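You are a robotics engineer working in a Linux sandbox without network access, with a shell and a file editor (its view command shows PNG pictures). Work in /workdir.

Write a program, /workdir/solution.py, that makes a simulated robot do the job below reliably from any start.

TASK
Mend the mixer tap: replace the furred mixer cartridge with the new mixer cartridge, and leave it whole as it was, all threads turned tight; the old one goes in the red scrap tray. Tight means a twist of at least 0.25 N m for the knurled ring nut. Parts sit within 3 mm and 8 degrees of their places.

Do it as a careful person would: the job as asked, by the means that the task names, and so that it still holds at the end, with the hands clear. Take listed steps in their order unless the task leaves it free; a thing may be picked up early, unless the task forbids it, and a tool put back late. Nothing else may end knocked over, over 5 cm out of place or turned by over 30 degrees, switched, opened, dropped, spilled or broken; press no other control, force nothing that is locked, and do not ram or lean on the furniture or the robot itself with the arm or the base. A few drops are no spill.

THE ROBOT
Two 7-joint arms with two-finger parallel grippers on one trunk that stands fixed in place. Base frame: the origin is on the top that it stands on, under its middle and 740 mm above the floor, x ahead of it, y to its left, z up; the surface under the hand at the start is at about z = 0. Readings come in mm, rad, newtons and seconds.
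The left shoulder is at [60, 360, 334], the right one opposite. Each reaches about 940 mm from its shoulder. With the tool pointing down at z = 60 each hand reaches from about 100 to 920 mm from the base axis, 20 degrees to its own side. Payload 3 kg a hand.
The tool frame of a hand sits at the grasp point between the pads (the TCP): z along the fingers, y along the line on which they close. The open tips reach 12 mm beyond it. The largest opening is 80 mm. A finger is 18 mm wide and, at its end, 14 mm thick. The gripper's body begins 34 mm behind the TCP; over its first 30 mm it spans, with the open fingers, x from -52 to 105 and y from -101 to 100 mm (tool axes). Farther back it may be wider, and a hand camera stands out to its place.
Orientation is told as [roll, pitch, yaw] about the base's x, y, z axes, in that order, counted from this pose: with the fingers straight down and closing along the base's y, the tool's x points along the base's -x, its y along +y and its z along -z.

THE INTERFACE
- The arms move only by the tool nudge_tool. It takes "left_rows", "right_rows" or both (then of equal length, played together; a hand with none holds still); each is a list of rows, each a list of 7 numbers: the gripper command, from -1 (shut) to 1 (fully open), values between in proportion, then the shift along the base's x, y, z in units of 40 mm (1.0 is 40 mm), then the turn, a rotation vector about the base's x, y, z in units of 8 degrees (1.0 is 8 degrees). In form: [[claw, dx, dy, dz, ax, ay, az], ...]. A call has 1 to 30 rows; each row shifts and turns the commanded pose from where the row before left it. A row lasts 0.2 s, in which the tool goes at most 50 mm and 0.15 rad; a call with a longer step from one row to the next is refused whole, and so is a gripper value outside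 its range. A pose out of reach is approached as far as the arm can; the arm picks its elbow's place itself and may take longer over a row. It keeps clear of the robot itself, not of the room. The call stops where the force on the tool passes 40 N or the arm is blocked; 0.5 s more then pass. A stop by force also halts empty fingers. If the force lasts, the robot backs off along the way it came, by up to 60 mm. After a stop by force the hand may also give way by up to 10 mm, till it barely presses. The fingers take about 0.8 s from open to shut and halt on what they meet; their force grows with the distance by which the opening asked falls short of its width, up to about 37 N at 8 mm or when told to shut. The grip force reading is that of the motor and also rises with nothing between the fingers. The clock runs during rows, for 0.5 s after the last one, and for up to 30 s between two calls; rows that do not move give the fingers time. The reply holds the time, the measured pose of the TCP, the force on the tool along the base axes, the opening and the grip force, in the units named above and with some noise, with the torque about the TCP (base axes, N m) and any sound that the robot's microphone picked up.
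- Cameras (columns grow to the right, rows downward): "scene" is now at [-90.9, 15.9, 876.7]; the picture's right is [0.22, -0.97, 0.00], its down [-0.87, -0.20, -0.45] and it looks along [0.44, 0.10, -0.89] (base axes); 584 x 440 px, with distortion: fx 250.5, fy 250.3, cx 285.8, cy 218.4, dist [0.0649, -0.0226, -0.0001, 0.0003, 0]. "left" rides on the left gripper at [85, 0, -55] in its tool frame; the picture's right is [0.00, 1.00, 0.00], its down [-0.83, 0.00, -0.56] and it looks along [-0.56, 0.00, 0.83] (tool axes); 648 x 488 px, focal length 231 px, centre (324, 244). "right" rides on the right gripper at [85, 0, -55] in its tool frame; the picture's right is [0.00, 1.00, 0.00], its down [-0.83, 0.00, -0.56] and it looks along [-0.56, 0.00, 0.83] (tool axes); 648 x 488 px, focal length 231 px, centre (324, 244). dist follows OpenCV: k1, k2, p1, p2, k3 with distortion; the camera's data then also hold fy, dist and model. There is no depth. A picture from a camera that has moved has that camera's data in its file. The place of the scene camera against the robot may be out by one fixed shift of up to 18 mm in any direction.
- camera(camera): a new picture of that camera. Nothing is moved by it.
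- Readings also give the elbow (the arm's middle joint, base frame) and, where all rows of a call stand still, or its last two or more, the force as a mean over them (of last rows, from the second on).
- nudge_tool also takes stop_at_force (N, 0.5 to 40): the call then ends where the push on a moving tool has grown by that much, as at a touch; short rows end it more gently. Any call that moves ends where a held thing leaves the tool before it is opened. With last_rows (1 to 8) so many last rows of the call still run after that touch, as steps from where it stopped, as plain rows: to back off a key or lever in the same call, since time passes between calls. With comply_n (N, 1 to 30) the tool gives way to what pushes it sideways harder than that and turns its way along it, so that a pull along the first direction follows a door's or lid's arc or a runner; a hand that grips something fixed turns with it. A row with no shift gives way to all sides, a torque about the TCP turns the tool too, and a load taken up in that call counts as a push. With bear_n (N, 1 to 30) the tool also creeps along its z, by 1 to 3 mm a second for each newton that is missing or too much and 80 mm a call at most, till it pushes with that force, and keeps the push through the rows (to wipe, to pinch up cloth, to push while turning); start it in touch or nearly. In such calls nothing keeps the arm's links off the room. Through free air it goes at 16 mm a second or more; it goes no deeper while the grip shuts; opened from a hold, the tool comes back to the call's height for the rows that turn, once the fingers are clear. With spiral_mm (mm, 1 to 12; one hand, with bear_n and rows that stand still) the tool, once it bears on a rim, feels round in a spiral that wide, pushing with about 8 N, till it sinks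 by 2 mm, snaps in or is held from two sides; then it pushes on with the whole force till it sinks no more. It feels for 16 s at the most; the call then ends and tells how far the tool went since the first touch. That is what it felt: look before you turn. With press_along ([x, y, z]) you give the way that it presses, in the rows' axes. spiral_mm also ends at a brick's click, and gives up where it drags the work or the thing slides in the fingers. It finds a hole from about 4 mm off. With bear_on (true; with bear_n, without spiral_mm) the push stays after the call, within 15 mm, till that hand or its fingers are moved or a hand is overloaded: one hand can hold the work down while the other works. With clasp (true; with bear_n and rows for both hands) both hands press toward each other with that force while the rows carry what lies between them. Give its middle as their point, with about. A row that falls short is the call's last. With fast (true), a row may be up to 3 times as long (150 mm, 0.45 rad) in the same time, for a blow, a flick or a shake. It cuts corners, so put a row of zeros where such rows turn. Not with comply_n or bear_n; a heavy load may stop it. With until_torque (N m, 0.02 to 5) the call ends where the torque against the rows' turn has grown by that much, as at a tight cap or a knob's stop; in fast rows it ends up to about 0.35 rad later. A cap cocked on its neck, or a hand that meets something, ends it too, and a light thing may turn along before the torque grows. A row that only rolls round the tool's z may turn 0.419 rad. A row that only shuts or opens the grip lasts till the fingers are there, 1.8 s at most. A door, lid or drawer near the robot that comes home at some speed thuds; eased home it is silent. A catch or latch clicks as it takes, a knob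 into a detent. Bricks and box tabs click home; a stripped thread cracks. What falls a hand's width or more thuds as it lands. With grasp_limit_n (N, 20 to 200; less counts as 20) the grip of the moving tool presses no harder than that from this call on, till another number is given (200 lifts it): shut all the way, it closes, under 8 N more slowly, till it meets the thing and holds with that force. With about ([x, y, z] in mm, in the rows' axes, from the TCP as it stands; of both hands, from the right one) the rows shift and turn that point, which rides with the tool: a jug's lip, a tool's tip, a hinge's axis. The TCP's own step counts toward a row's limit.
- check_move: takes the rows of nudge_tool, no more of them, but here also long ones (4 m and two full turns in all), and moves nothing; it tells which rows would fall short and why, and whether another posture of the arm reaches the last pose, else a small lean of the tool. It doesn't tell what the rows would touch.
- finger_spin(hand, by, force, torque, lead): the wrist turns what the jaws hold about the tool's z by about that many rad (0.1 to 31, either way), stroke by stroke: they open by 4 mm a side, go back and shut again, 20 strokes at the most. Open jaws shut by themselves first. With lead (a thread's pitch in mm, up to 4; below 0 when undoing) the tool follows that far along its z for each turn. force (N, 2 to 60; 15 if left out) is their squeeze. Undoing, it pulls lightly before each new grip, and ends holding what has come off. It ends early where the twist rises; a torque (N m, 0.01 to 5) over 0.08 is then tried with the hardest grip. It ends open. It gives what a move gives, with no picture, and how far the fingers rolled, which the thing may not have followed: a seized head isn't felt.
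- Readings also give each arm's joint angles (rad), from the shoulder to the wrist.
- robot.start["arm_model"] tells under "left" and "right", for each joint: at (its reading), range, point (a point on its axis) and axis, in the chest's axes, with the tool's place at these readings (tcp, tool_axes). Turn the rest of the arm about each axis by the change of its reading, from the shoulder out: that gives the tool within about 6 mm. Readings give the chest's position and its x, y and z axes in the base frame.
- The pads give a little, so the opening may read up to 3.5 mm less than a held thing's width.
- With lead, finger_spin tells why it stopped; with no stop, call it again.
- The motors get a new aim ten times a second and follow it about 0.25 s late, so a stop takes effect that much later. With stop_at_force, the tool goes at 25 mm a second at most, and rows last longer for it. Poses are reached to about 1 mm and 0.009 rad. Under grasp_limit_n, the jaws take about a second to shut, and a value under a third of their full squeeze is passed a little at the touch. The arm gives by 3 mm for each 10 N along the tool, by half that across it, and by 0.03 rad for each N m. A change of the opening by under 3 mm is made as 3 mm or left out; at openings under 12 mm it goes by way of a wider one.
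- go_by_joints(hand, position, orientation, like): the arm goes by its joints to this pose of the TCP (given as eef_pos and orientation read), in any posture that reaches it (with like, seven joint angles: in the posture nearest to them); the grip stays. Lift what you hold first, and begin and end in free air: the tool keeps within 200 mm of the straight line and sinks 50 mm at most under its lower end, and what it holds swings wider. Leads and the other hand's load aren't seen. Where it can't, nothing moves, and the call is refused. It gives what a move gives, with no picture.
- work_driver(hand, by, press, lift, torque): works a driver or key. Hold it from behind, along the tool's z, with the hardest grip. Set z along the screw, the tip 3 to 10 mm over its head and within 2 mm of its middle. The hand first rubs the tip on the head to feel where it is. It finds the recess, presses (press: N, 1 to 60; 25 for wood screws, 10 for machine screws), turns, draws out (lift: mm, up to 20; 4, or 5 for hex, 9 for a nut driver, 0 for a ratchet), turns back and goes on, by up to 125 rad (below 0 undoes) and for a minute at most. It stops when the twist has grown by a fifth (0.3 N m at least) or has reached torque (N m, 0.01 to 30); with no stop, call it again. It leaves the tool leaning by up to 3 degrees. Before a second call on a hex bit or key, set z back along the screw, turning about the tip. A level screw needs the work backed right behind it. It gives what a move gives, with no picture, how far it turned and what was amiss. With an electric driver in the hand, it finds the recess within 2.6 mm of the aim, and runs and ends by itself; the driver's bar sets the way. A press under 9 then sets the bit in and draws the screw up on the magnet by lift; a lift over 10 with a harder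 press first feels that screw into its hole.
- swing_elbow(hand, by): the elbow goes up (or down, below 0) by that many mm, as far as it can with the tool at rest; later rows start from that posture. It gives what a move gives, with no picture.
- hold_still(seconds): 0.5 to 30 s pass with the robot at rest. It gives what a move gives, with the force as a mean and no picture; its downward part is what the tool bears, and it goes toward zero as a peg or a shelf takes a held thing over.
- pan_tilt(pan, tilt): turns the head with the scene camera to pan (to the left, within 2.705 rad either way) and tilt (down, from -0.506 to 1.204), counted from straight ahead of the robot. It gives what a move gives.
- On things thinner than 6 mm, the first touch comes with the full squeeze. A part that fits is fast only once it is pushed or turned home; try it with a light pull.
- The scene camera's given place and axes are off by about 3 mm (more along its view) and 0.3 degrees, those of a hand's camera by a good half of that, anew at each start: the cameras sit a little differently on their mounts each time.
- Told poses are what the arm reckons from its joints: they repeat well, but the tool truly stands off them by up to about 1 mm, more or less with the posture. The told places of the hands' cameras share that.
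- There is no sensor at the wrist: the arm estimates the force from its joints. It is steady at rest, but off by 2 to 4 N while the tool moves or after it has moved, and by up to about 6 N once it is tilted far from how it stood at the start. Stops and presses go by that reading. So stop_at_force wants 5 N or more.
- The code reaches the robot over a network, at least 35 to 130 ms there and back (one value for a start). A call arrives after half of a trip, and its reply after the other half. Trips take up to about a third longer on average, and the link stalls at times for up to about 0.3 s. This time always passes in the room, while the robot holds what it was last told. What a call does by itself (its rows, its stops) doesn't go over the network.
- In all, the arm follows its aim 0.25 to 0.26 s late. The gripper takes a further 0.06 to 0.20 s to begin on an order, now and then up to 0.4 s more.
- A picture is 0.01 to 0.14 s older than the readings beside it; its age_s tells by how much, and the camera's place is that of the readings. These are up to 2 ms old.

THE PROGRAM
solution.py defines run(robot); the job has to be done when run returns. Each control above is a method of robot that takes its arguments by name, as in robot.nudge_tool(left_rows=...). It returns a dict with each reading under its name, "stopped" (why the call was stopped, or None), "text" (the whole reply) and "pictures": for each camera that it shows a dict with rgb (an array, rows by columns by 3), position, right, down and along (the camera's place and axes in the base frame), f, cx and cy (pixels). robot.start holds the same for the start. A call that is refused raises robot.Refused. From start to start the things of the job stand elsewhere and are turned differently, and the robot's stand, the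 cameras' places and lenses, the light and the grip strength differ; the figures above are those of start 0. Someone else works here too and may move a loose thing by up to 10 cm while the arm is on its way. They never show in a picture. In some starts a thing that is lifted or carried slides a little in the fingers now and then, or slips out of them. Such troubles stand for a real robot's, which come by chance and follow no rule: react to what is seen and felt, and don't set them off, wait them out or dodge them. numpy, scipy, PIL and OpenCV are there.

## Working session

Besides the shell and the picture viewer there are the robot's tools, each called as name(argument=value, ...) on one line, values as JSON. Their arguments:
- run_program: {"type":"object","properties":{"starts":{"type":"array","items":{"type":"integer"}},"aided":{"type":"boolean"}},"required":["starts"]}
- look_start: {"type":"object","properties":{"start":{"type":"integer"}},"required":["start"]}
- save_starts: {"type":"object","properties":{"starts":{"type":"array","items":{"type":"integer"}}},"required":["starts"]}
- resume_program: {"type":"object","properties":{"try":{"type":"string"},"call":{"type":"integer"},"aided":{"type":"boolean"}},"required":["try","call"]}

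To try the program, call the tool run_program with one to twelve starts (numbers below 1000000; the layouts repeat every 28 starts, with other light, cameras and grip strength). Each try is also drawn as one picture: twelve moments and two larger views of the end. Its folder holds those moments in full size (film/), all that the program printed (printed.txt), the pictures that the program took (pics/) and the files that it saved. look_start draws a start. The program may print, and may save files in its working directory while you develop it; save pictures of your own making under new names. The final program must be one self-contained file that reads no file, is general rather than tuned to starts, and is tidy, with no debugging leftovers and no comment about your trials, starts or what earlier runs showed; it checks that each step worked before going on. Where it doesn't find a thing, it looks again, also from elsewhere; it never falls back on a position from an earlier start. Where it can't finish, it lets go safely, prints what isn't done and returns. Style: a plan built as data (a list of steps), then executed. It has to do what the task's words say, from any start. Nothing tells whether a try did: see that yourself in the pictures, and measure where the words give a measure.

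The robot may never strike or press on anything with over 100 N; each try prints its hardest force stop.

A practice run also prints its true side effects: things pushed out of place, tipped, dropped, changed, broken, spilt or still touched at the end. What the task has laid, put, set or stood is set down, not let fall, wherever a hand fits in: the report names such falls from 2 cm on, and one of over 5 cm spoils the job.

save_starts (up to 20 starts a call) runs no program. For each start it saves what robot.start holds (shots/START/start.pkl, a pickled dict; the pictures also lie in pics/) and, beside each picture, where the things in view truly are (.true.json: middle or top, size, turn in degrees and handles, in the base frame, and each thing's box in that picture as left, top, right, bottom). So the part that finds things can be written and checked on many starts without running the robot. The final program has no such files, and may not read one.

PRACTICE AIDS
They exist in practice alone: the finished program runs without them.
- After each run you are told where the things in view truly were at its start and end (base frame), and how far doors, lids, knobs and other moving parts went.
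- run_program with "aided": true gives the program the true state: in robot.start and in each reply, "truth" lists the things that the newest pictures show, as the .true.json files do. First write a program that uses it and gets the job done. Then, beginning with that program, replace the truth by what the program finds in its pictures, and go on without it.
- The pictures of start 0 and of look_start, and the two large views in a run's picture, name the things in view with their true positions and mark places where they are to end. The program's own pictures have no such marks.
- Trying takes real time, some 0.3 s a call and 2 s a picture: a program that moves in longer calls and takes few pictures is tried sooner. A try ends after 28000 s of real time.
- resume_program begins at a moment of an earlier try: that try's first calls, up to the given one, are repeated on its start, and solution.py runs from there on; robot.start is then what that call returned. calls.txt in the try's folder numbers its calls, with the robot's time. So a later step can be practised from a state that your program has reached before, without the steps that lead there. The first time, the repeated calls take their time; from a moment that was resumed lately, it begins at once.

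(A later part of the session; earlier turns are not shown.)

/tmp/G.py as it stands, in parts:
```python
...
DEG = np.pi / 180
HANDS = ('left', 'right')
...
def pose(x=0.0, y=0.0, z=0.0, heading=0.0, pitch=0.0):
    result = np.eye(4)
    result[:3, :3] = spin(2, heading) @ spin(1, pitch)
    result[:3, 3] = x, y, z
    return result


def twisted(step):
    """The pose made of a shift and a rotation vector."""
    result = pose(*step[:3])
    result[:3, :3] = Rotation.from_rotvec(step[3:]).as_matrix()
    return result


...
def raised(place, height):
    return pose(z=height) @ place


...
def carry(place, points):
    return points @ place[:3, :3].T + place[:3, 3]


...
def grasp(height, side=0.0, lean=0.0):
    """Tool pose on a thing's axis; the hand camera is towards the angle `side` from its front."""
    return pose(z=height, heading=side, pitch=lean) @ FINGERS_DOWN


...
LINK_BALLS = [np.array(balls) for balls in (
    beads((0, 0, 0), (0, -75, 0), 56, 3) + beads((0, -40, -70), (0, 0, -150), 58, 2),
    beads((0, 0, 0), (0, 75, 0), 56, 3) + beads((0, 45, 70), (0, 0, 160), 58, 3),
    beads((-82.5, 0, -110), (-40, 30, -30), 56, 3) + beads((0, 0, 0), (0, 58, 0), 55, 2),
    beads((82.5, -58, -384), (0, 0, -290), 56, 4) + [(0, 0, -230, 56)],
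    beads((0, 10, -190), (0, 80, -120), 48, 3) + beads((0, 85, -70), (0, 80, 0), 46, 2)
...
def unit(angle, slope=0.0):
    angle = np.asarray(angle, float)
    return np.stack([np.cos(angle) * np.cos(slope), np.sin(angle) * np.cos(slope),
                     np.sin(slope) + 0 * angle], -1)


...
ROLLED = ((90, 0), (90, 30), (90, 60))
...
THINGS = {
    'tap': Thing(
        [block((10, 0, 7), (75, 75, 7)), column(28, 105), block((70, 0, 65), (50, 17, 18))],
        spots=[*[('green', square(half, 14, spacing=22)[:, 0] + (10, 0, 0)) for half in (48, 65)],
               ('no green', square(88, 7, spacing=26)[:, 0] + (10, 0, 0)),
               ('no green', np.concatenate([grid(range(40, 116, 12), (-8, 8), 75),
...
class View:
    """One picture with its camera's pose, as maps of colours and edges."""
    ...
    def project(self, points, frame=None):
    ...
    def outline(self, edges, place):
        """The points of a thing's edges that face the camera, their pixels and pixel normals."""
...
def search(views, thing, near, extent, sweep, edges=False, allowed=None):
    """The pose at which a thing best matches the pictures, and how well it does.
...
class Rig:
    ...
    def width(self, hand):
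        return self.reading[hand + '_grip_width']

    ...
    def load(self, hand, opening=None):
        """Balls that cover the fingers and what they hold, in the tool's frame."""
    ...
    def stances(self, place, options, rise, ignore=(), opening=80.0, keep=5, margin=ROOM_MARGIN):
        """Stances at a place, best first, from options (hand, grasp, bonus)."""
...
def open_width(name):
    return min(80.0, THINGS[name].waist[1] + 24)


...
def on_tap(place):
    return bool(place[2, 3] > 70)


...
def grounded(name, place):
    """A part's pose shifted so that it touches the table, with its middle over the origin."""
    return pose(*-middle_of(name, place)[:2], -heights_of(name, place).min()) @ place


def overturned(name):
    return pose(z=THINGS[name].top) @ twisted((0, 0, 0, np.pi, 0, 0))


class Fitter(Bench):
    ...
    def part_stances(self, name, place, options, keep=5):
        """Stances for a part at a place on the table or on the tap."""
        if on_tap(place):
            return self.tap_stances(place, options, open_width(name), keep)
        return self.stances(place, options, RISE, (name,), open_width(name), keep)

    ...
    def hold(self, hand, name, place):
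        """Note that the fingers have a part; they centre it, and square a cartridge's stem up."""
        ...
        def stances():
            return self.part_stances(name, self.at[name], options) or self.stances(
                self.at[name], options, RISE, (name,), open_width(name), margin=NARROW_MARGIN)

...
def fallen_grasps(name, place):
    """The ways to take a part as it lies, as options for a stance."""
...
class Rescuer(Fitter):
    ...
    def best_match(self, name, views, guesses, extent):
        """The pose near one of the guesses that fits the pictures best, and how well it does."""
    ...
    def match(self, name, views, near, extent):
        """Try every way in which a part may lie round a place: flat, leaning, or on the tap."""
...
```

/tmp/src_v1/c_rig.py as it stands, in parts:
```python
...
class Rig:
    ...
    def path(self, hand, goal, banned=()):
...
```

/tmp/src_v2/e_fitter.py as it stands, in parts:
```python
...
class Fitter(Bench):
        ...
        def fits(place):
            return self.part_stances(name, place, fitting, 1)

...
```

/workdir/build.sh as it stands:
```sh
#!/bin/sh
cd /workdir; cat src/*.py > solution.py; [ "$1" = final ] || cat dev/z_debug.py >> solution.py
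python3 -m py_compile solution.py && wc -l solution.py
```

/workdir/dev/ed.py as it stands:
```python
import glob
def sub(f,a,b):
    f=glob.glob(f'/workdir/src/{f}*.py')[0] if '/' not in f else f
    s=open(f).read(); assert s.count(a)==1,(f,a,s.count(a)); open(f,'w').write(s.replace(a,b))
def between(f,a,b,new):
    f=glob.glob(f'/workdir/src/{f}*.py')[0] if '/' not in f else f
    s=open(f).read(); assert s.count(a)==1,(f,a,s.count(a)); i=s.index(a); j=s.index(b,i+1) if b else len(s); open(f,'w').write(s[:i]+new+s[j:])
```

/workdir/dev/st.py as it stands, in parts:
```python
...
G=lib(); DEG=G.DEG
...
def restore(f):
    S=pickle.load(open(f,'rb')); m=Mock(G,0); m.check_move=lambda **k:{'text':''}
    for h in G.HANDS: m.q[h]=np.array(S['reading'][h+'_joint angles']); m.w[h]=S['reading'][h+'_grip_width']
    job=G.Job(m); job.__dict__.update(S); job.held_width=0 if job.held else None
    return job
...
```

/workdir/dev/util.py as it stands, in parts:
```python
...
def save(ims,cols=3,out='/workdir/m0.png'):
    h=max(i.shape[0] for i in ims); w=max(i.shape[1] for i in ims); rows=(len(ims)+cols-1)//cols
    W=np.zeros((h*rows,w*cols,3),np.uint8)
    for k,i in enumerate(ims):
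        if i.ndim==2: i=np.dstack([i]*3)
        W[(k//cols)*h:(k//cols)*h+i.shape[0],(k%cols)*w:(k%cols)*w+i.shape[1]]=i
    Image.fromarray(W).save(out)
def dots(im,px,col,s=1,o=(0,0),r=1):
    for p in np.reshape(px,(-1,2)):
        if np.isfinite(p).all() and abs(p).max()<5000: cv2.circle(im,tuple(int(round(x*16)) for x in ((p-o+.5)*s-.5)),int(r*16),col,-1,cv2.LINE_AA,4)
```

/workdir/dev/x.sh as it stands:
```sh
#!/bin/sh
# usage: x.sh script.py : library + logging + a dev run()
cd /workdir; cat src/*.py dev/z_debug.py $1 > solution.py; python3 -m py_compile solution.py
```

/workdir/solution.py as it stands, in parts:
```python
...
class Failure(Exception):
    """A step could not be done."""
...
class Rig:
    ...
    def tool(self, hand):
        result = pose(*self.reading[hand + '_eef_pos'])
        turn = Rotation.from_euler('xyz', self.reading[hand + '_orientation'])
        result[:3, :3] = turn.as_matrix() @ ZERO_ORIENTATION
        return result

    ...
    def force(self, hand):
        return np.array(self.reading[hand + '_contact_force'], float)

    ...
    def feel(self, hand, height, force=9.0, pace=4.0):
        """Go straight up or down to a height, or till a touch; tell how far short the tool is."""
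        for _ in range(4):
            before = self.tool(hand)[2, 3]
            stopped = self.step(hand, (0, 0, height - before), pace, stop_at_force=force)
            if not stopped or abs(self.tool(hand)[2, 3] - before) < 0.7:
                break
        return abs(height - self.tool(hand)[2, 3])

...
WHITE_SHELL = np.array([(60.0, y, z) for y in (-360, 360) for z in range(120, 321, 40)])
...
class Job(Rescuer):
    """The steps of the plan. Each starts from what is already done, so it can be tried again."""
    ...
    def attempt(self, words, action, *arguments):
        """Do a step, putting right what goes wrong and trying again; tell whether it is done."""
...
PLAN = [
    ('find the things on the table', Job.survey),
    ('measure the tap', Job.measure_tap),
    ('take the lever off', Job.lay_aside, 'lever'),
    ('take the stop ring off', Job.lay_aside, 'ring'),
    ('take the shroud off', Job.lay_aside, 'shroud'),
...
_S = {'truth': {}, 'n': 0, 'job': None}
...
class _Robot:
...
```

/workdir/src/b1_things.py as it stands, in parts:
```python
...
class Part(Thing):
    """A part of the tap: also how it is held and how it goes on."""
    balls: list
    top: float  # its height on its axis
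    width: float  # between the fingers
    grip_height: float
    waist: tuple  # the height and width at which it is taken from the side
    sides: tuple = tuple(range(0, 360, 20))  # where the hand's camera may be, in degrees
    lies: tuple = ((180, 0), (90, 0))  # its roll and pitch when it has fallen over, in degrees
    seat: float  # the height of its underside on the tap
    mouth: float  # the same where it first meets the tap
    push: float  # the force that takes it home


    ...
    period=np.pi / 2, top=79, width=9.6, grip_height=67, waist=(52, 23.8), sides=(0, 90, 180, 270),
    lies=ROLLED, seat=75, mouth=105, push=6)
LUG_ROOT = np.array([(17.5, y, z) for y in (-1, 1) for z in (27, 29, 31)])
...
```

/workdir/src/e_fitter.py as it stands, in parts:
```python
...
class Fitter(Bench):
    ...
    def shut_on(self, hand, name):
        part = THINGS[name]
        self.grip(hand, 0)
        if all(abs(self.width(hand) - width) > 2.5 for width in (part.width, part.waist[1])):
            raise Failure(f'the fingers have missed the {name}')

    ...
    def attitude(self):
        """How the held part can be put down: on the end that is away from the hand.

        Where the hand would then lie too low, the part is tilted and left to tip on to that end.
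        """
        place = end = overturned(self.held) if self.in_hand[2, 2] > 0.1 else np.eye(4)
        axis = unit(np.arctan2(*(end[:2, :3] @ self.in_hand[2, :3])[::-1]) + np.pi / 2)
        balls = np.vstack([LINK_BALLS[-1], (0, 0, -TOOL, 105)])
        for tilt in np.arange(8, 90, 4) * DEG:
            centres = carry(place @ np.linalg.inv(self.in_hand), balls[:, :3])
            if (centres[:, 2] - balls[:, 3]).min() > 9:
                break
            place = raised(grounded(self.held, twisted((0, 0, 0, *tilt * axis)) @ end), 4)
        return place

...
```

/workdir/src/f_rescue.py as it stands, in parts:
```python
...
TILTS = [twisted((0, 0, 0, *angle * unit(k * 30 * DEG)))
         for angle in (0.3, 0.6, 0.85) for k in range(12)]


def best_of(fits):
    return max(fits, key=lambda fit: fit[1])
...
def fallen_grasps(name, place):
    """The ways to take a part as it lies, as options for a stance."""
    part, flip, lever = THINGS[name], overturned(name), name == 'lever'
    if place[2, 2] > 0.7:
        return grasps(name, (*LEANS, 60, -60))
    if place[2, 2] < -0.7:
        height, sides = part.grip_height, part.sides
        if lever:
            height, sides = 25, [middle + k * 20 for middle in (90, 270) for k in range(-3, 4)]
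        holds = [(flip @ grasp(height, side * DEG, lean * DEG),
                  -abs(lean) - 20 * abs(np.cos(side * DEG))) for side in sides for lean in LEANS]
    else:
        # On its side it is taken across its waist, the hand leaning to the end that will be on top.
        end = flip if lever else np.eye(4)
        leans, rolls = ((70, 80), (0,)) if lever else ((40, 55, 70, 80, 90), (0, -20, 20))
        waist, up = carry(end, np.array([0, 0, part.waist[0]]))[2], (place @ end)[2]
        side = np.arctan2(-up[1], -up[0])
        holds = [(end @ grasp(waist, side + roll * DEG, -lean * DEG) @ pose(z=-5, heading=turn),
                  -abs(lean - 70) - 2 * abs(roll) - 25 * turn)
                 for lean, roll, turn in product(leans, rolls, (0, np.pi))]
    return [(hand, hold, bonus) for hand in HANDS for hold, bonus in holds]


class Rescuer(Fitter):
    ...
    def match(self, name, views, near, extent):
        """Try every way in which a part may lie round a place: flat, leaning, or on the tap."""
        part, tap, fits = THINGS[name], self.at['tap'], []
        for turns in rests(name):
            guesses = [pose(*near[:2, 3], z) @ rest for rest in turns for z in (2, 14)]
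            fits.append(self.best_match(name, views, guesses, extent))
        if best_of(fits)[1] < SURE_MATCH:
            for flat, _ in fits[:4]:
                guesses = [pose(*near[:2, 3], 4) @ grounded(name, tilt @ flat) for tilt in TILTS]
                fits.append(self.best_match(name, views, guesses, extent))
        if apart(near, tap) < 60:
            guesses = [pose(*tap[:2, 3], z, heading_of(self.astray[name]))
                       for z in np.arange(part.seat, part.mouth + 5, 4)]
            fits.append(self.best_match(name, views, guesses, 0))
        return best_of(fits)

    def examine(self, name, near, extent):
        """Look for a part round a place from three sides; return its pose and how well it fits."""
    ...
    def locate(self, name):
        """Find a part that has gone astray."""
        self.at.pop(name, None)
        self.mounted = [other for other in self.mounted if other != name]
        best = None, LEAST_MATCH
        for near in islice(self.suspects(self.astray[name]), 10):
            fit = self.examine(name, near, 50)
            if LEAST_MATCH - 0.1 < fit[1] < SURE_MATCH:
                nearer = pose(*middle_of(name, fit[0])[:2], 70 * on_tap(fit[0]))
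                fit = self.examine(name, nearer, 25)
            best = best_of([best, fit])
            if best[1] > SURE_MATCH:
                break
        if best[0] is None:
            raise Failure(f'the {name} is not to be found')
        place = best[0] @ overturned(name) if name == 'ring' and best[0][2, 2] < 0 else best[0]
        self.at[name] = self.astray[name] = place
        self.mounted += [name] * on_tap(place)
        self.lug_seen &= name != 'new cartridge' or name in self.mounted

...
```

View /workdir/m0.png

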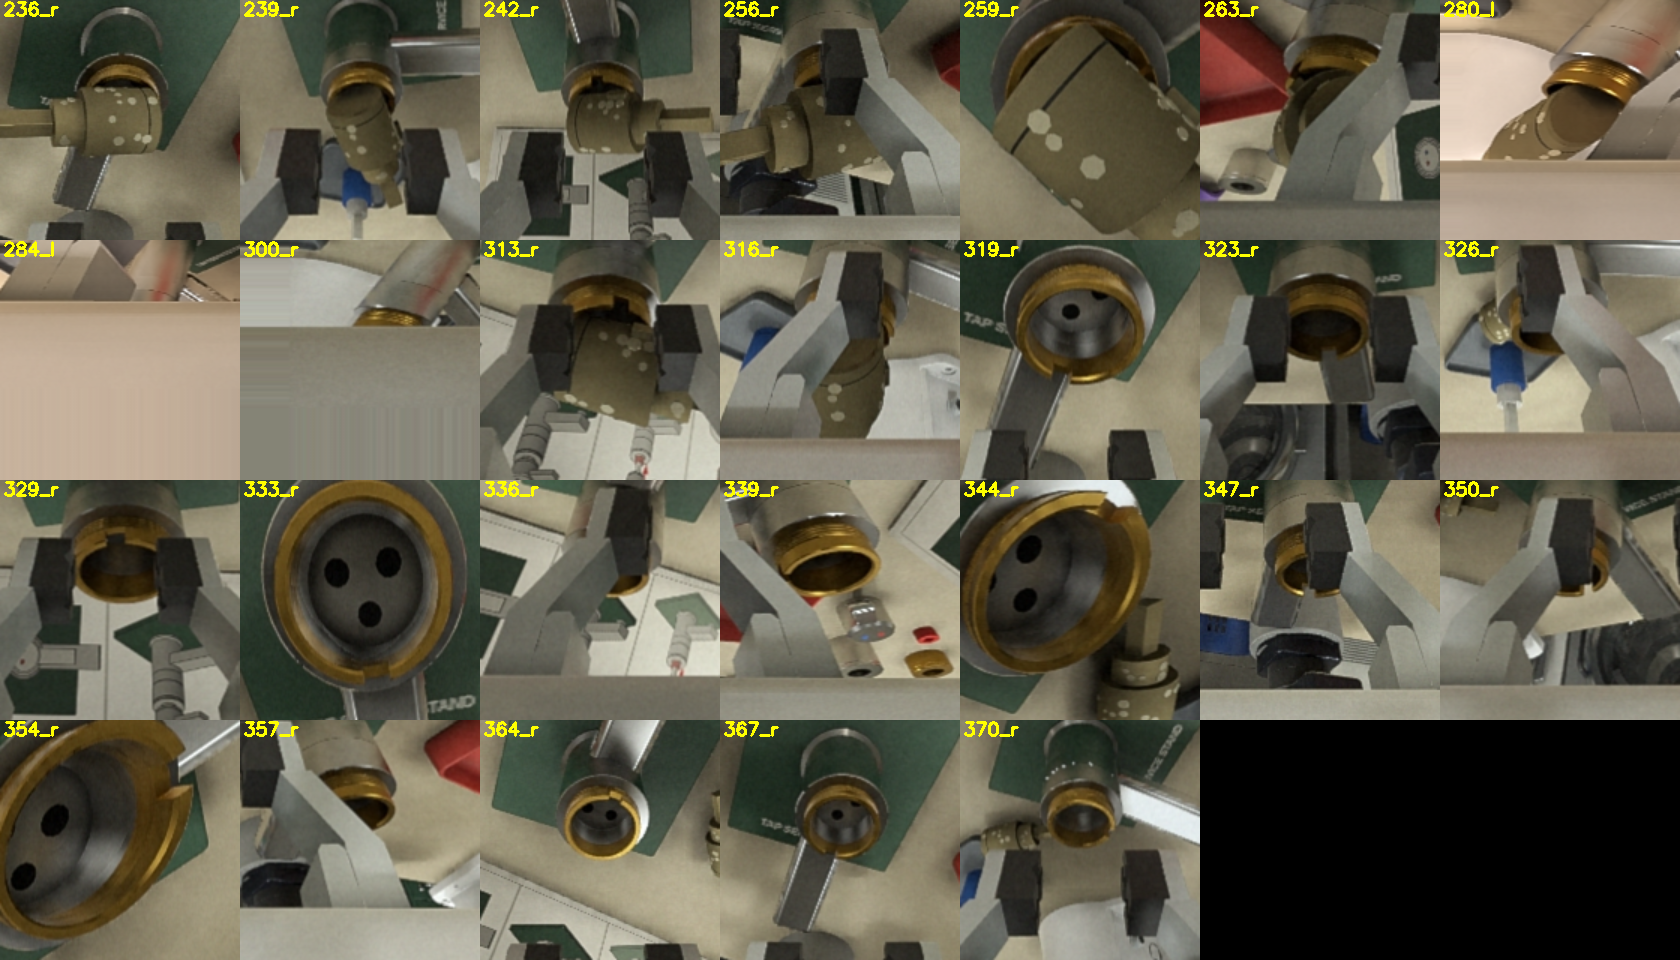

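```bash
cd /workdir && rm -rf /tmp/src_v8 && cp -r src /tmp/src_v8 && cat > /tmp/q.py <<'E'
import sys; sys.path.insert(0,'/workdir/dev')
from st import *
from itertools import product
d='/workdir/runs/049_start1021/'
job=restore(d+'state2.pkl'); name='old cartridge'; tap=job.at['tap']; job.at.pop(name,None)
ims=[]
for fs in (('236','239','242'),('364','367','370')):
  P=[load(d+f'pics/{n}_right') for n in fs]; V=[G.View(p,job.mounts['right']) for p in P]
  for tilts,ext in (((35,60,80),10),((50,75),10),((35,55,75,90),10)):
    t=time.time()
    g=[tap@G.pose(z=117,heading=k*15*DEG,pitch=tilt*DEG)@G.pose(z=-20) for k in range(24) for tilt in tilts]
    p,s=job.best_match(name,V,g,ext); print(tilts,ext,p[:3,3],p[:3,2],G.carry(p,np.array([0,0,20.])),round(s,2),round(time.time()-t,1))
  for pic,v in zip(P,V):
    c=v.project(np.array([232.,93,115])); o=np.clip(c-100,0,None).astype(int); im=cv2.resize(pic['rgb'][o[1]:o[1]+200,o[0]:o[0]+200],None,fx=2.5,fy=2.5)
    dots(im,v.outline(G.THINGS[name].edges,p)[1],(255,0,255),2.5,o); ims.append(im)
save(ims,3)
E
OMP_NUM_THREADS=1 python /tmp/q.py
```

```text
(35, 60, 80) 10 [236.16  78.4  113.29] [-0.26  0.94  0.23] [231.02  97.18 117.86] 1.1 4.3
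(50, 75) 10 [237.32  78.9  112.53] [-0.34  0.9   0.28] [230.6   96.89 118.11] 1.28 2.7
(35, 55, 75, 90) 10 [237.32  78.9  112.53] [-0.34  0.9   0.28] [230.6   96.89 118.11] 1.28 3.4
(35, 60, 80) 10 [227.25  92.09  99.52] [0.5  0.25 0.83] [237.17  97.   116.18] 0.85 4.3
(50, 75) 10 [262.34  87.59 112.2 ] [-0.96 -0.08  0.28] [243.21  86.05 117.81] 0.87 3.8
(35, 55, 75, 90) 10 [262.34  87.59 112.2 ] [-0.96 -0.08  0.28] [243.21  86.05 117.81] 0.87 5.1
```

View /workdir/m0.png

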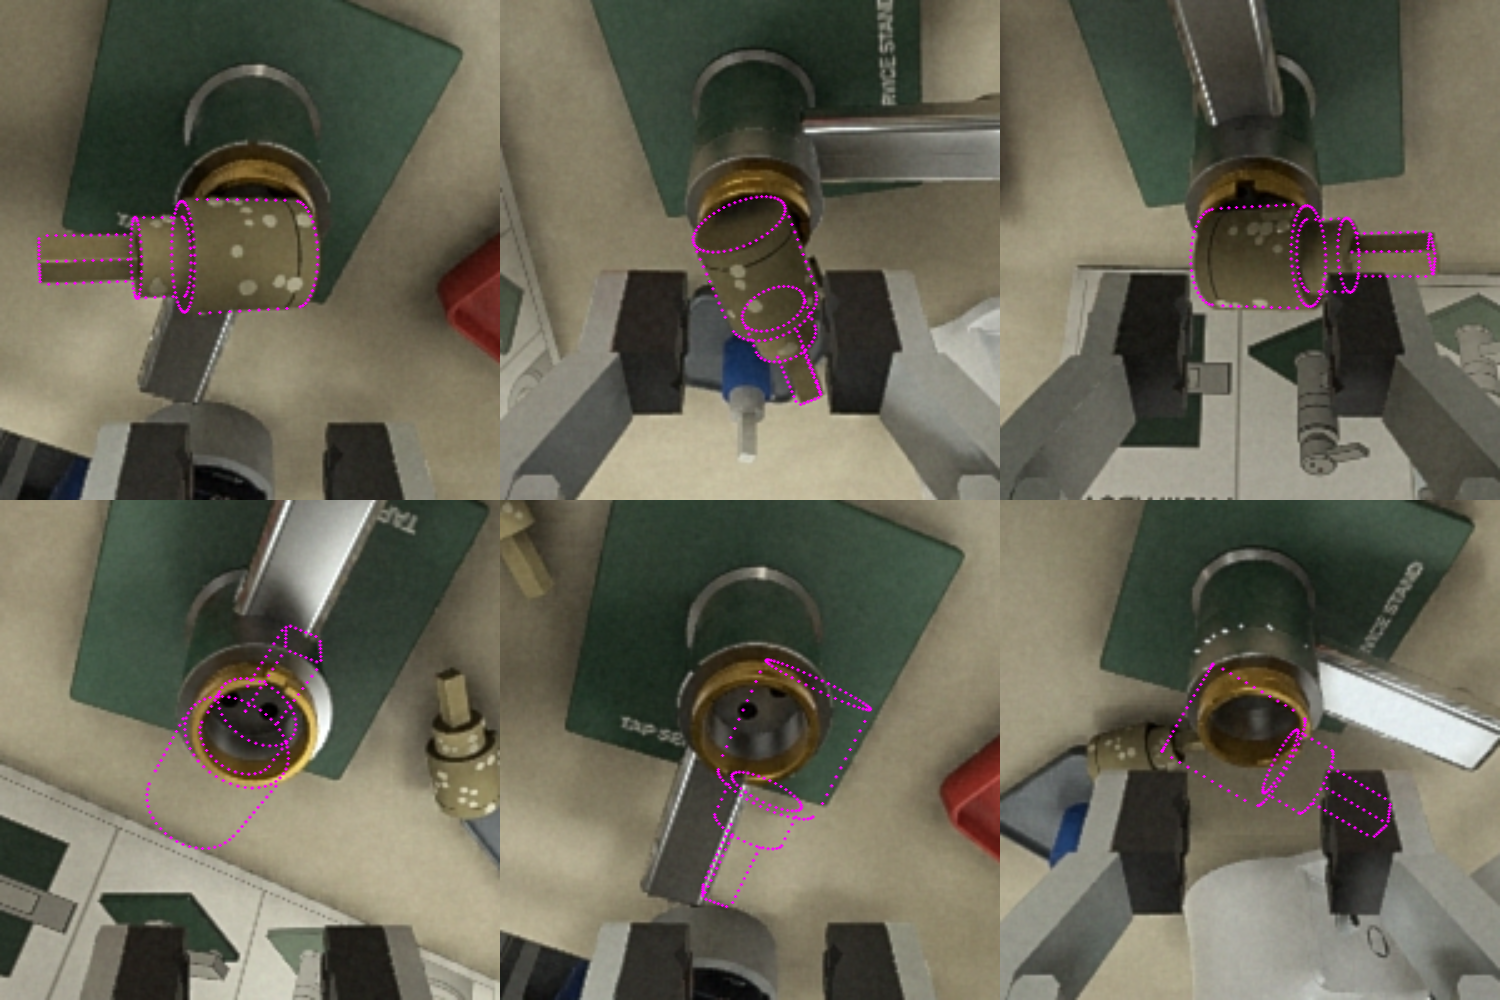

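```bash
cd /workdir && cat > /tmp/e.py <<'E'
import sys; sys.path.insert(0,'/workdir/dev')
from ed import *
sub('b1',"""    waist: tuple  # the height and width at which it is taken from the side
""","""    waist: tuple  # the height and width at which it is taken from the side
    belly: tuple = ()  # the same for a second choice
""")
sub('b1',"""    lies=ROLLED, seat=75, mouth=105, push=6)""","""    belly=(16, 34.6), lies=ROLLED, seat=75, mouth=105, push=6)""")
sub('e_',"""        if all(abs(self.width(hand) - width) > 2.5 for width in (part.width, part.waist[1])):
""","""        widths = part.width, part.waist[1], *part.belly[1:]
        if all(abs(self.width(hand) - width) > 2.5 for width in widths):
""")
between('e_',"""        Where the hand would then lie too low, the part is tilted""","""        balls = np.vstack([LINK_BALLS[-1]""",
'''        Where the hand would then lie too low, the part is tilted and left to tip on to that end.
        A cartridge that is not held by its upper end is laid flat.
        """
        reverse = self.in_hand[2, 2] > 0.1
        place = end = overturned(self.held) if reverse else np.eye(4)
        axis = unit(np.arctan2(*(end[:2, :3] @ self.in_hand[2, :3])[::-1]) + np.pi / 2)
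        if 'cartridge' in self.held and (reverse or self.held_width > 30):
            return raised(grounded(self.held, twisted((0, 0, 0, *np.pi / 2 * axis)) @ end), 2)
''')
between('f_',"""        # On its side it is taken across its waist""","""    return [(hand, hold, bonus) for hand in HANDS""",
'''        # On its side it is taken across, best with the hand leaning to the end that will be on top.
        end = flip if lever else np.eye(4)
        leans = (70, 80) if lever else (40, 55, 70, 80, 90, 110, 130)
        rolls = (0, -10, 10, -20, 20, -35, 35)[:3 if lever else None]
        heights = [carry(end, np.array([0, 0, part.waist[0]]))[2], *part.belly[:1]]
        up = (place @ end)[2]
        side = np.arctan2(-up[1], -up[0])
        holds = [(end @ grasp(height, side + roll * DEG, -lean * DEG) @ pose(z=-5, heading=turn),
                  -abs(lean - 70) - 2 * abs(roll) - 25 * turn - 100 * (lean > 90 or k > 0))
                 for (k, height), lean, roll, turn
                 in product(enumerate(heights), leans, rolls, (0, np.pi))]
''')
sub('f_',"""            fits.append(self.best_match(name, views, guesses, 0))
""","""            fits.append(self.best_match(name, views, guesses, 0))
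            if 'cartridge' in name:
                fits.append(self.best_match(name, views, tap @ ACROSS_MOUTH, 10))
""")
sub('f_',"""         for angle in (0.3, 0.6, 0.85) for k in range(12)]
""","""         for angle in (0.3, 0.6, 0.85) for k in range(12)]
ACROSS_MOUTH = [pose(0, 0, 117, k * 15 * DEG, tilt * DEG) @ pose(z=-20, heading=roll * DEG)
                for k in range(24) for tilt in (55, 75, 90) for roll in (0, 30, 60)]
""")
sub('f_',"""        self.mounted += [name] * on_tap(place)
""","""        self.mounted += [name] * bool(on_tap(place) and place[2, 2] > 0.7)
""")
E
python /tmp/e.py && ./build.sh && awk 'length>100' src/*.py; grep -n "on_tap" src/*.py; cat > /tmp/q.py <<'E'
import sys; sys.path.insert(0,'/workdir/dev')
from st import *
d='/workdir/runs/049_start1021/'
job=restore(d+'state2.pkl'); name='old cartridge'; tap=job.at['tap']; job.at.pop(name,None)
for fs in (('236','239','242'),('364','367','370')):
  P=[load(d+f'pics/{n}_right') for n in fs]; V=[G.View(p,job.mounts['right']) for p in P]
  t=time.time(); p,s=job.match(name,V,G.raised(tap,70),50); print(p[:3,3],p[:3,2],s,time.time()-t)
  if s>1.2:
    job.at[name]=p; job.hand='right'
    t=time.time()
    for st in job.part_stances(name,p,G.fallen_grasps(name,p)): print(st.hand,st.merit,st.hold[:3,3],st.hold[2,2],st.rise)
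    print(time.time()-t); job.at.pop(name)
job=restore(d+'state3.pkl'); p=job.at[name]; t=time.time()
for m in (15,1):
  for st in job.stances(p,G.fallen_grasps(name,p),G.RISE,(name,),G.open_width(name),margin=m): print(m,st.hand,st.merit,st.hold[:3,3],st.hold[2,2],st.rise)
print(time.time()-t)
E
OMP_NUM_THREADS=1 python /tmp/q.py
```

```text
2200 solution.py
src/e_fitter.py:35:def on_tap(place):
src/e_fitter.py:77:        if on_tap(place):
src/e_fitter.py:132:        if on_tap(place):
src/f_rescue.py:173:                nearer = pose(*middle_of(name, fit[0])[:2], 70 * on_tap(fit[0]))
src/f_rescue.py:182:        self.mounted += [name] * bool(on_tap(place) and place[2, 2] > 0.7)
[236.99  78.98 112.67] [-0.33  0.9   0.28] 1.317320312460866 42.50013852119446
right -43.851722434056185 [-1.44  4.47 53.71] -0.3420201433256688 83.6378450699572
right -52.2837661933285 [-0.64  4.66 53.71] -0.3420201433256688 83.6378450699572
right -53.703378597740524 [-1.5   4.69 52.87] -0.17364817766693041 83.6378450699572
right -55.43521780797031 [-1.25  3.9  54.87] -0.5735764363510462 83.6378450699572
right -56.378832999205244 [-1.5   4.69 52.87] -0.17364817766693041 83.6378450699572
1.852447271347046
[196.26  58.12   8.8 ] [0.26 0.12 0.96] 0.9455198282645368 50.10896825790405
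15 right -152.27099614645618 [ 1.35  4.74 16.87] -0.17364817766693041 110.0
15 right -159.96060450319362 [ 1.35  4.74 16.87] -0.17364817766693041 110.0
15 right -160.8264015491527 [ 1.35  4.74 16.87] -0.17364817766693041 110.0
15 right -171.26628628900792 [ 1.37  4.81 16.  ] -6.123233995736766e-17 110.0
15 right -173.42284916557077 [ 1.35  4.74 16.87] -0.17364817766693041 110.0
1 right -68.4944062498193 [ 1.37  4.81 52.  ] -6.123233995736766e-17 110.0
1 right -75.63963208700572 [ 1.37  4.81 52.  ] -6.123233995736766e-17 110.0
1 right -79.32907262130689 [ 1.37  4.81 52.  ] -6.123233995736766e-17 110.0
1 right -110.90049052299338 [ 1.37  4.81 52.  ] -6.123233995736766e-17 110.0
1 right -121.76414494547048 [ 1.37  4.81 52.  ] -6.123233995736766e-17 110.0
8.113369226455688
```

```bash
cd /workdir && cut -c1-160 dev/x_cling.py; grep -n "" runs/049_start1021/calls.txt | sed -n '368,382p' | cut -c1-140; grep -n -A1 -B6 "not to be found" runs/049_start1021/log.txt | grep "#" | cut -c1-120
```

```text
import base64, zlib
def run(robot):
    job = Job(_Robot(robot)); job.__dict__.update(_pickle.loads(zlib.decompress(base64.b64decode("eJztXQ9wFNUZv5AEBE2DyN+q5ahFsAwQKlZbcS65G4USReOI0GonuZBLLhqSmF
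    job.scene = None, dict(job.at); job.clutter = [block((0, 0, 0), (2000, 2000, CLUTTER_HEIGHT))]; job.released = 'lever'
    job.get_clear(); job.retake(); print(job.held, job.astray)
    print(job.attempt(*PLAN[2]), job.attempt(*PLAN[3]))
368:368 987.1 s camera
369:369 1008.9 s go_by_joints
370:370 1009.0 s check_move
371:371 1009.0 s camera
372:372 1015.8 s go_by_joints
373:373 1015.9 s check_move
374:374 1016.0 s camera
375:375 1020.4 s go_by_joints
376:376 1020.4 s check_move
377:377 1020.5 s camera
378:378 1037.0 s go_by_joints
379:379 1037.1 s check_move
380:380 1037.1 s camera
381:381 1043.1 s go_by_joints
382:382 1043.2 s check_move
```

run_program(starts=[1021])

```text
start 1021: the program ran to its end; ended at 822 s after 490 calls; force stops 1, the hardest at 48 N; side effects: none; picture: runs/050_start1021/film.png
truly, at the start (base frame, mm): mixer tap middle [203.0, 89.0, 53.0], turned -80.0 degrees; new mixer cartridge middle [234.0, 318.0, 44.0], turned -110.0 degrees; tap lever middle [203.0, 89.0, 150.0], turned -80.0 degrees; chrome shroud middle [231.0, 94.0, 109.0], turned -80.0 degrees; red scrap tray top [248.0, -119.0, 4.0], turned -100.0 degrees; leaflet middle [470.0, 184.0, 133.0], turned -92.0 degrees
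truly, at the end (base frame, mm): mixer tap middle [204.0, 89.0, 53.0], turned -80.0 degrees; stop ring middle [232.0, 94.0, 132.0], turned -81.0 degrees; tap lever middle [204.0, 89.0, 150.0], turned -80.0 degrees; knurled ring nut middle [231.0, 94.0, 108.0], turned 172.0 degrees; chrome shroud middle [231.0, 94.0, 109.0], turned -79.0 degrees; furred mixer cartridge middle [248.0, -120.0, 44.0], turned -55.0 degrees; red scrap tray top [248.0, -118.0, 4.0], turned -100.0 degrees
Trying to unscrew the ring nut: the nut has left the fingers.
The tap is mended.
```

```bash
cd /workdir; grep -n -E "STOP" runs/050_start1021/log.txt | grep -v "as much as was asked" | cut -c1-420; sed -n '/left the fingers/,$p' runs/050_start1021/log.txt | grep -v -E "^      (fit|search)" | head -48 | cut -c1-200; sed -n '228,236p' runs/049_start1021/calls.txt; ls runs/049_start1021/pics | grep png | sed -n '20,40p' | tr '\n' ' '
```

```text
293:#179 nudge r g0 d[ 164.07 -211.85    0.  ] r[ 0.02 -0.05  9.82] n14  -> t325.4 p[306.5  -2.9 214.3] o[  0.06  -0.29 108.98] F[1.1 0.5 1.2] M0.07 w9.4  heard: thud STOP stopped in row 7 (right hand): the held thing left the tool; the commanded pose is now the measured one
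411:#213 nudge r g0 d[ 0.   0.  -6.5] r[0. 0. 0.] n4 stop_at_force=7.0 -> t393.0 p[ 252.6 -115.1   70.6] o[-0.69  0.8  34.61] F[-2.9 -6.5 18.4] M0.03 w9.4  STOP stopped in row 2 (right hand): the force on the tool passed its limit at 48 N (the readings are from after the stop); the commanded pose is now the measured one
665:#369 nudge r g0 d[ 0.    0.   -0.47] r[   0.    0. -112.] n14 until_torque=0.3 -> t648.9 p[231.7  93.9 121.3] o[ 0.    0.   18.33] F[1.  0.2 0.1] M-0.27 w47.9  STOP stopped in row 12 (right hand): the torque grew by the amount asked; the commanded pose is now the measured one
FAILED Failure('the nut has left the fingers') ['lay_aside:1939', 'park:1574', 'get_to:1110', 'reach:1096', 'push_on:883', 'step:876', 'call:843']
#180 nudge r g33 d[0. 0. 0.] r[0. 0. 0.] n1  -> t326.5 p[306.5  -2.8 214.3] o[  0.06  -0.23 108.86] F[1.4 0.7 1.4] M0.08 w33.0  
>> recover nut
#181 go_by r  -> t329.5 p[306.8 -17.7 144.9] o[ 0.17  0.11 90.01] F[1.1 0.1 1.6] M0.08 w33.0 q[ 0.64 -0.01  0.31  2.66  0.01  0.5  -0.63] 
    get_to True right side -90 lean 0 merit 101 at [306.5 -3.1 0.0 h0.0 t0.0] 0.1s
#183 PIC right 
#184 go_by r  -> t332.6 p[460.3 -61.6 394.5] o[-1.03  1.2  76.6 ] F[0.7 0.8 1.1] M0.15 w33.0 q[ 0.48 -0.18  0.16  2.11  0.    1.22 -0.7 ] 
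#185 go_by r  -> t334.8 p[ 314.3 -315.5  762.5] o[-0.29 -0.11 55.81] F[2.4 0.7 0.3] M0.08 w33.0 q[ 0.18 -0.46 -0.    1.31 -0.01  2.29 -0.8 ] 
#186 go_by l  -> t337.9 p[225.8 739.9 681.8] o[ 0.29  0.23 23.72] F[-0.3  1.  -1. ] M-0.04 w80.0 q[-1.02 -0.24 -0.1   1.4  -0.03  1.98 -0.72] 
#187 go_by l  -> t339.5 p[428.1 624.4 592.7] o[ 0.29  0.52 -5.1 ] F[ 1.6  1.8 -0.7] M-0.05 w80.0 q[-0.48 -0.26 -0.11  1.68 -0.04  1.72 -0.68] 
#188 go_by l  -> t343.1 p[422.3  93.6 361.6] o[  0.29   0.17 -72.88] F[1.7 0.7 0.3] M-0.12 w80.0 q[ 0.76 -0.32 -0.12  2.33 -0.05  1.13 -0.6 ] 
#189 go_by l  -> t344.7 p[306.7  12.  144.9] o[  0.23   0.   -89.78] F[ 2.   1.7 -0.6] M0.02 w80.0 q[ 1.01  0.   -0.06  2.64 -0.01  0.49 -0.61] 
    get_to True left side 90 lean 0 merit 95 at [306.5 -3.1 0.0 h0.0 t0.0] 0.4s
#191 PIC left 
#192 go_by l  -> t348.1 p[286.6 -17.5 256.9] o[  0.29   0.   -75.69] F[ 0.8 -0.4 -2.1] M-0.09 w80.0 q[ 1.08 -0.22 -0.05  2.52 -0.02  0.83 -0.27] 
#193 go_by l  -> t349.9 p[211.8 -57.2 135.4] o[  0.29   0.   -40.22] F[ 0.4  1.8 -2.1] M0.0 w80.0 q[ 1.12  0.07  0.1   2.59 -0.02  0.49  0.54] 
    get_to True left side 140 lean 0 merit 84 at [306.5 -3.1 0.0 h0.0 t0.0] 0.1s
#195 PIC left 
    match [298.5 -18.2 -0.2 h1.9 t0.8] up1.00 score 1.93 5.5s
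    examine near [306.5 -3.1 0.0 h0.0 t0.0] -> [298.5 -18.2 -0.2 h1.9 t0.8] up1.00 score 1.93 10.8s
===== unscrew the ring nut
===== put the furred cartridge in the scrap tray
>> pick_up old cartridge
#196 go_by l  -> t362.4 p[445.3  38.6 463.3] o[  1.09   0.17 -47.61] F[ 1.3  1.8 -0.9] M-0.05 w80.0 q[ 0.65 -0.19  0.05  1.95 -0.01  1.39 -0.13] 
#197 go_by l  -> t364.4 p[314.  315.1 762.3] o[  0.11  -0.4  -55.69] F[0.1 0.8 0.2] M-0.19 w80.0 q[ 0.18 -0.46 -0.01  1.31  0.    2.28 -0.79] 
#198 go_by r  -> t366.0 p[ 429.6 -164.2  629.2] o[-0.17  0.29 42.23] F[ 2.3 -0.5 -0.3] M0.14 w33.0 q[ 0.49 -0.32 -0.    1.63 -0.01  1.83 -0.25] 
#199 go_by r  -> t368.4 p[231.3  94.3 214.8] o[-0.11  0.   10.31] F[ 2.7  0.1 -0.8] M0.0 w33.0 q[ 1.15 -0.01  0.07  2.42  0.    0.74  1.03] 
    get_to True right side 0 lean 0 merit 23 at [231.9 94.1 75.0 h-169.6 t0.0] 0.2s
#201 PIC right 
    sight [231.4 93.8 0.0 h-169.8 t0.0] moved 0.6  1.1s
#202 nudge r g48 d[  0.    0.  -40.8] r[0. 0. 0.] n11 stop_at_force=9.0 -> t372.4 p[231.6  93.8 173.9] o[-0.11  0.11 10.31] F[ 1.2 -2.3  1.4] M0.12 w48.0  
#203 PIC right 
    sight [231.3 93.7 0.0 h-169.7 t0.0] moved 0.2  0.1s
#204 nudge r g48 d[  0.    0.  -31.9] r[0. 0. 0.] n8 stop_at_force=9.0 -> t374.9 p[232.   94.1 142.2] o[-0.11  0.11 10.31] F[ 0.9 -0.8  0. ] M0.09 w48.0  
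#205 nudge r g0 d[0. 0. 0.] r[0. 0. 0.] n1  -> t376.2 p[232.   94.1 142.2] o[-0.11  0.11 10.31] F[ 0.8 -0.8  0. ] M0.1 w9.6  
#206 nudge r g0 d[ 0.   0.  39.8] r[0. 0. 0.] n10  -> t378.8 p[231.6  94.  182.1] o[-0.11  0.11 10.31] F[ 2.6  0.7 -1.7] M0.21 w9.6  
#207 nudge r g0 d[ 0.   0.  32.9] r[0. 0. 0.] n2  -> t379.7 p[231.6  94.  215.8] o[-0.11  0.11 10.31] F[ 0.9  0.  -0.4] M0.08 w9.6  
#208 go_by r  -> t384.1 p[ 244.5 -118.7  181.4] o[ 0.06  0.23 34.21] F[ 2.3  0.6 -1.2] M0.25 w9.6 q[ 1.82 -0.86 -1.11  2.93 -0.96  0.97  0.99] 
    get_to True right side -135 lean 0 merit -12 at [244.4 -119.5 0.0 h-10.7 t0.0] 0.2s
#210 PIC right 
    sight_held in hand [ 0.16  0.35 67.7 ]  0.6s
    sight [248.1 -118.9 0.0 h-10.2 t0.0] moved 3.8  0.5s
>> set_down
#211 nudge r g0 d[  4.16   0.16 -80.2 ] r[-0.05 -0.12  0.33] n5  -> t387.6 p[ 249.  -118.6  101.4] o[-0.23  0.   34.49] F[-1.   0.3  1.2] M0.15 w9.4  
#212 nudge r g0 d[  0.    0.  -37.2] r[0. 0. 0.] n19 stop_at_force=7.0 -> t392.0 p[ 251.2 -116.6   70.7] o[-0.4   0.69 34.61] F[-2.2 -4.2 19.4] M0.02 w9.4  STOP stopped in row 17 (right hand): the for
#213 nudge r g0 d[ 0.   0.  -6.5] r[0. 0. 0.] n4 stop_at_force=7.0 -> t393.0 p[ 252.6 -115.1   70.6] o[-0.69  0.8  34.61] F[-2.9 -6.5 18.4] M0.03 w9.4  STOP stopped in row 2 (right hand): the force on
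#214 nudge r g48 d[0. 0. 0.] r[0. 0. 0.] n1  -> t395.0 p[ 252.8 -114.7   70.7] o[-0.8   0.8  34.61] F[ 0.8 -2.   0. ] M0.02 w47.5  
#215 nudge r g48 d[ 0.  0. 18.] r[0. 0. 0.] n1  -> t396.7 p[ 251.9 -115.5   88.4] o[-0.52  0.4  34.61] F[ 0.3  0.4 -1.9] M-0.03 w47.5  
228 462.8 s go_by_joints
229 464.5 s go_by_joints
230 466.9 s go_by_joints
231 469.3 s go_by_joints
232 470.6 s go_by_joints
233 472.8 s go_by_joints
234 475.1 s go_by_joints
235 475.2 s check_move
236 475.2 s camera
085_right.png 087_right.png 093_right.png 096_right.png 109_right.png 116_right.png 118_right.png 122_right.png 125_right.png 154_right.png 156_right.png 189_right.png 191_right.png 208_right.png 214_right.png 216_right.png 221_right.png 223_right.png 236_right.png 239_right.png 242_right.png 
```

```bash
cd /workdir && cat > /tmp/q.py <<'E'
import glob,re,numpy as np,collections
S=collections.defaultdict(list)
for f in sorted(glob.glob('/workdir/runs/04[789]*/log.txt')+glob.glob('/workdir/runs/05*/log.txt')):
    ctx=''; prev=None
    for l in open(f):
        if l.startswith('>>'): ctx=l.split()[1]
        if not l.startswith('#'): continue
        m=re.search(r'stop_at_force=(\S+) -> t\S+ p\[([^\]]*)\].*F\[([^\]]*)\]',l)
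        if m:
            z=float(m[2].split()[2]); F=float(m[3].split()[2]); st='STOP' in l; lim=re.search(r'limit at (\d+)',l)
            if prev: S[ctx].append((prev[1],prev[0]-z,F,int(lim[1]) if lim else 0))
            prev=(z,F) if st else None
        else: prev=None
for c,L in S.items():
    L=np.array(L); print(c,len(L))
    for lo,hi in ((-99,-5),(-5,3),(3,6),(6,9),(9,12),(12,16),(16,99)):
        A=L[(L[:,0]>=lo)&(L[:,0]<hi)]
        if len(A): print(f'  F1 {lo}..{hi} n{len(A)} moved>0.7: {(abs(A[:,1])>.7).sum()} >3: {(abs(A[:,1])>3).sum()} F2 mean {A[:,2].mean():.0f} max {A[:,2].max():.0f} limit {A[:,3][A[:,3]>0]}')
E
python /tmp/q.py
```

```text
set_down 192
  F1 -5..3 n188 moved>0.7: 1 >3: 0 F2 mean 1 max 6 limit []
  F1 3..6 n3 moved>0.7: 0 >3: 0 F2 mean 3 max 3 limit []
  F1 16..99 n1 moved>0.7: 0 >3: 0 F2 mean 18 max 18 limit [48.]
put_on 213
  F1 -99..-5 n1 moved>0.7: 0 >3: 0 F2 mean -3 max -3 limit []
  F1 -5..3 n204 moved>0.7: 35 >3: 31 F2 mean 1 max 8 limit []
  F1 3..6 n8 moved>0.7: 1 >3: 1 F2 mean 3 max 4 limit []
pick_up 1
  F1 -5..3 n1 moved>0.7: 0 >3: 0 F2 mean 10 max 10 limit []
```

```bash
cd /workdir && sed -n '196,203p;326,334p' runs/049_start1021/calls.txt; grep -B14 "not to be found" runs/049_start1021/log.txt | grep -v "      " | cut -c1-100; awk '/not to be found/{f=1} f&&/^#/{print; if(++n>2) exit}' runs/049_start1021/log.txt | cut -c1-100
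cat > /tmp/e.py <<'E'
import sys; sys.path.insert(0,'/workdir/dev')
from ed import *
sub('c_',"""            if not stopped or abs(self.tool(hand)[2, 3] - before) < 0.7:
                break
""","""            touches = abs(self.tool(hand)[2, 3] - before) < 0.7 or abs(self.force(hand)[2]) > 12
            if touches or not stopped:
                break
""")
E
python /tmp/e.py
cat > dev/mkresume.py <<'E'
"""usage: mkresume.py RUN STATE FIRST_SCENE_PIC STEP LAST_STEP -> dev/x_res.py"""
import sys,pickle,zlib,base64; sys.path.insert(0,'/workdir/dev')
from util import *
run,state,pic,a,b=sys.argv[1:6]
S=pickle.load(open(f'/workdir/runs/{run}/state{state}.pkl','rb')); S.pop('reading'); P=load(f'/workdir/runs/{run}/pics/{pic}_scene')
blob=base64.b64encode(zlib.compress(pickle.dumps((S,P)))).decode()
open('/workdir/dev/x_res.py','w').write(f'''
import base64, zlib
def run(robot):
    job = Job(_Robot(robot)); S, P = _pickle.loads(zlib.decompress(base64.b64decode("{blob}")))
    job.__dict__.update(S); _S['job'] = job; job.first_view = View(P, job.mounts['scene'], [], WHITE_SHELL)
    first = [1]
    def start(job, *a):
        if first: first.pop(); raise Failure('resumed')
        PLAN[{a}][1](job, *a)
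    print(job.attempt(PLAN[{a}][0], start, *PLAN[{a}][2:]), [job.attempt(*s) for s in PLAN[{a}+1:{b}]])
''')
E
python dev/mkresume.py 049_start1021 1 010 6 7 && sh dev/x.sh dev/x_res.py; ls -la solution.py
```

```text
196 347.4 s nudge_tool
197 350.2 s nudge_tool
198 351.4 s nudge_tool
199 352.6 s nudge_tool
200 355.5 s go_by_joints
201 355.5 s check_move
202 355.6 s camera
203 360.8 s go_by_joints
326 879.6 s go_by_joints
327 882.9 s go_by_joints
328 884.4 s go_by_joints
329 887.0 s go_by_joints
330 889.3 s go_by_joints
331 890.8 s go_by_joints
332 893.0 s go_by_joints
333 894.0 s pan_tilt
334 894.1 s camera
    match [354.2 114.6 19.8 h56.6 t49.9] up0.64 score 0.79 32.5s
    examine near [330.0 150.0 0.0 h0.0 t0.0] -> [354.2 114.6 19.8 h56.6 t49.9] up0.64 score 0.79 37.
FAILED Failure('the old cartridge is not to be found') ['recover:1854', 'locate:1834']
#317 go_by r  -> t840.1 p[219.1  85.  215. ] o[ 0.17  0.   29.91] F[-1.  -1.1 -0.6] M0.19 w24.0 q[ 1
#319 PIC right 
#320 go_by r  -> t846.9 p[245.3 100.6 215.1] o[   0.      0.23 -150.17] F[-0.1 -0.3  0.8] M0.06 w24.
-rw-r--r-- 1 agent agent 705720 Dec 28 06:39 solution.py
```

resume_program(try="049_start1021", call=198)

```text
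start 1021: the program ran to its end; ended at 528 s after 63 calls; force stops 0; side effects: none; picture: runs/051_start1021/film.png
truly, at the start (base frame, mm): mixer tap middle [203.0, 89.0, 53.0], turned -80.0 degrees; new mixer cartridge middle [234.0, 318.0, 44.0], turned -110.0 degrees; tap lever middle [203.0, 89.0, 150.0], turned -80.0 degrees; chrome shroud middle [231.0, 94.0, 109.0], turned -80.0 degrees; red scrap tray top [248.0, -119.0, 4.0], turned -100.0 degrees; leaflet middle [470.0, 184.0, 133.0], turned -92.0 degrees
truly, at the end (base frame, mm): mixer tap middle [204.0, 89.0, 53.0], turned -80.0 degrees; new mixer cartridge middle [234.0, 318.0, 44.0], turned -110.0 degrees; stop ring middle [500.0, -229.0, 5.0], turned -90.0 degrees; tap lever middle [384.0, -144.0, 18.0], turned -150.0 degrees; knurled ring nut middle [539.0, -308.0, 9.0], turned -105.0 degrees; chrome shroud middle [420.0, -268.0, 16.0], turned -150.0 degrees; furred mixer cartridge middle [244.0, -123.0, 44.0], turned -55.0 degrees; red scrap tray top [248.0, -119.0, 4.0], turned -100.0 degrees; red scrap tray middle [248.0, -119.0, 15.0], turned -100.0 degrees; purple face cloth middle [347.0, -433.0, 18.0], its own corners [[353.0, -424.0, 3.0], [462.0, -379.0, 3.0], [301.0, -505.0, 3.0], [203.0, -389.0, 4.0]], 34% lying open; leaflet middle [470.0, 184.0, 133.0], turned -92.0 degrees
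Trying to put the furred cartridge in the scrap tray: resumed.
True []
```

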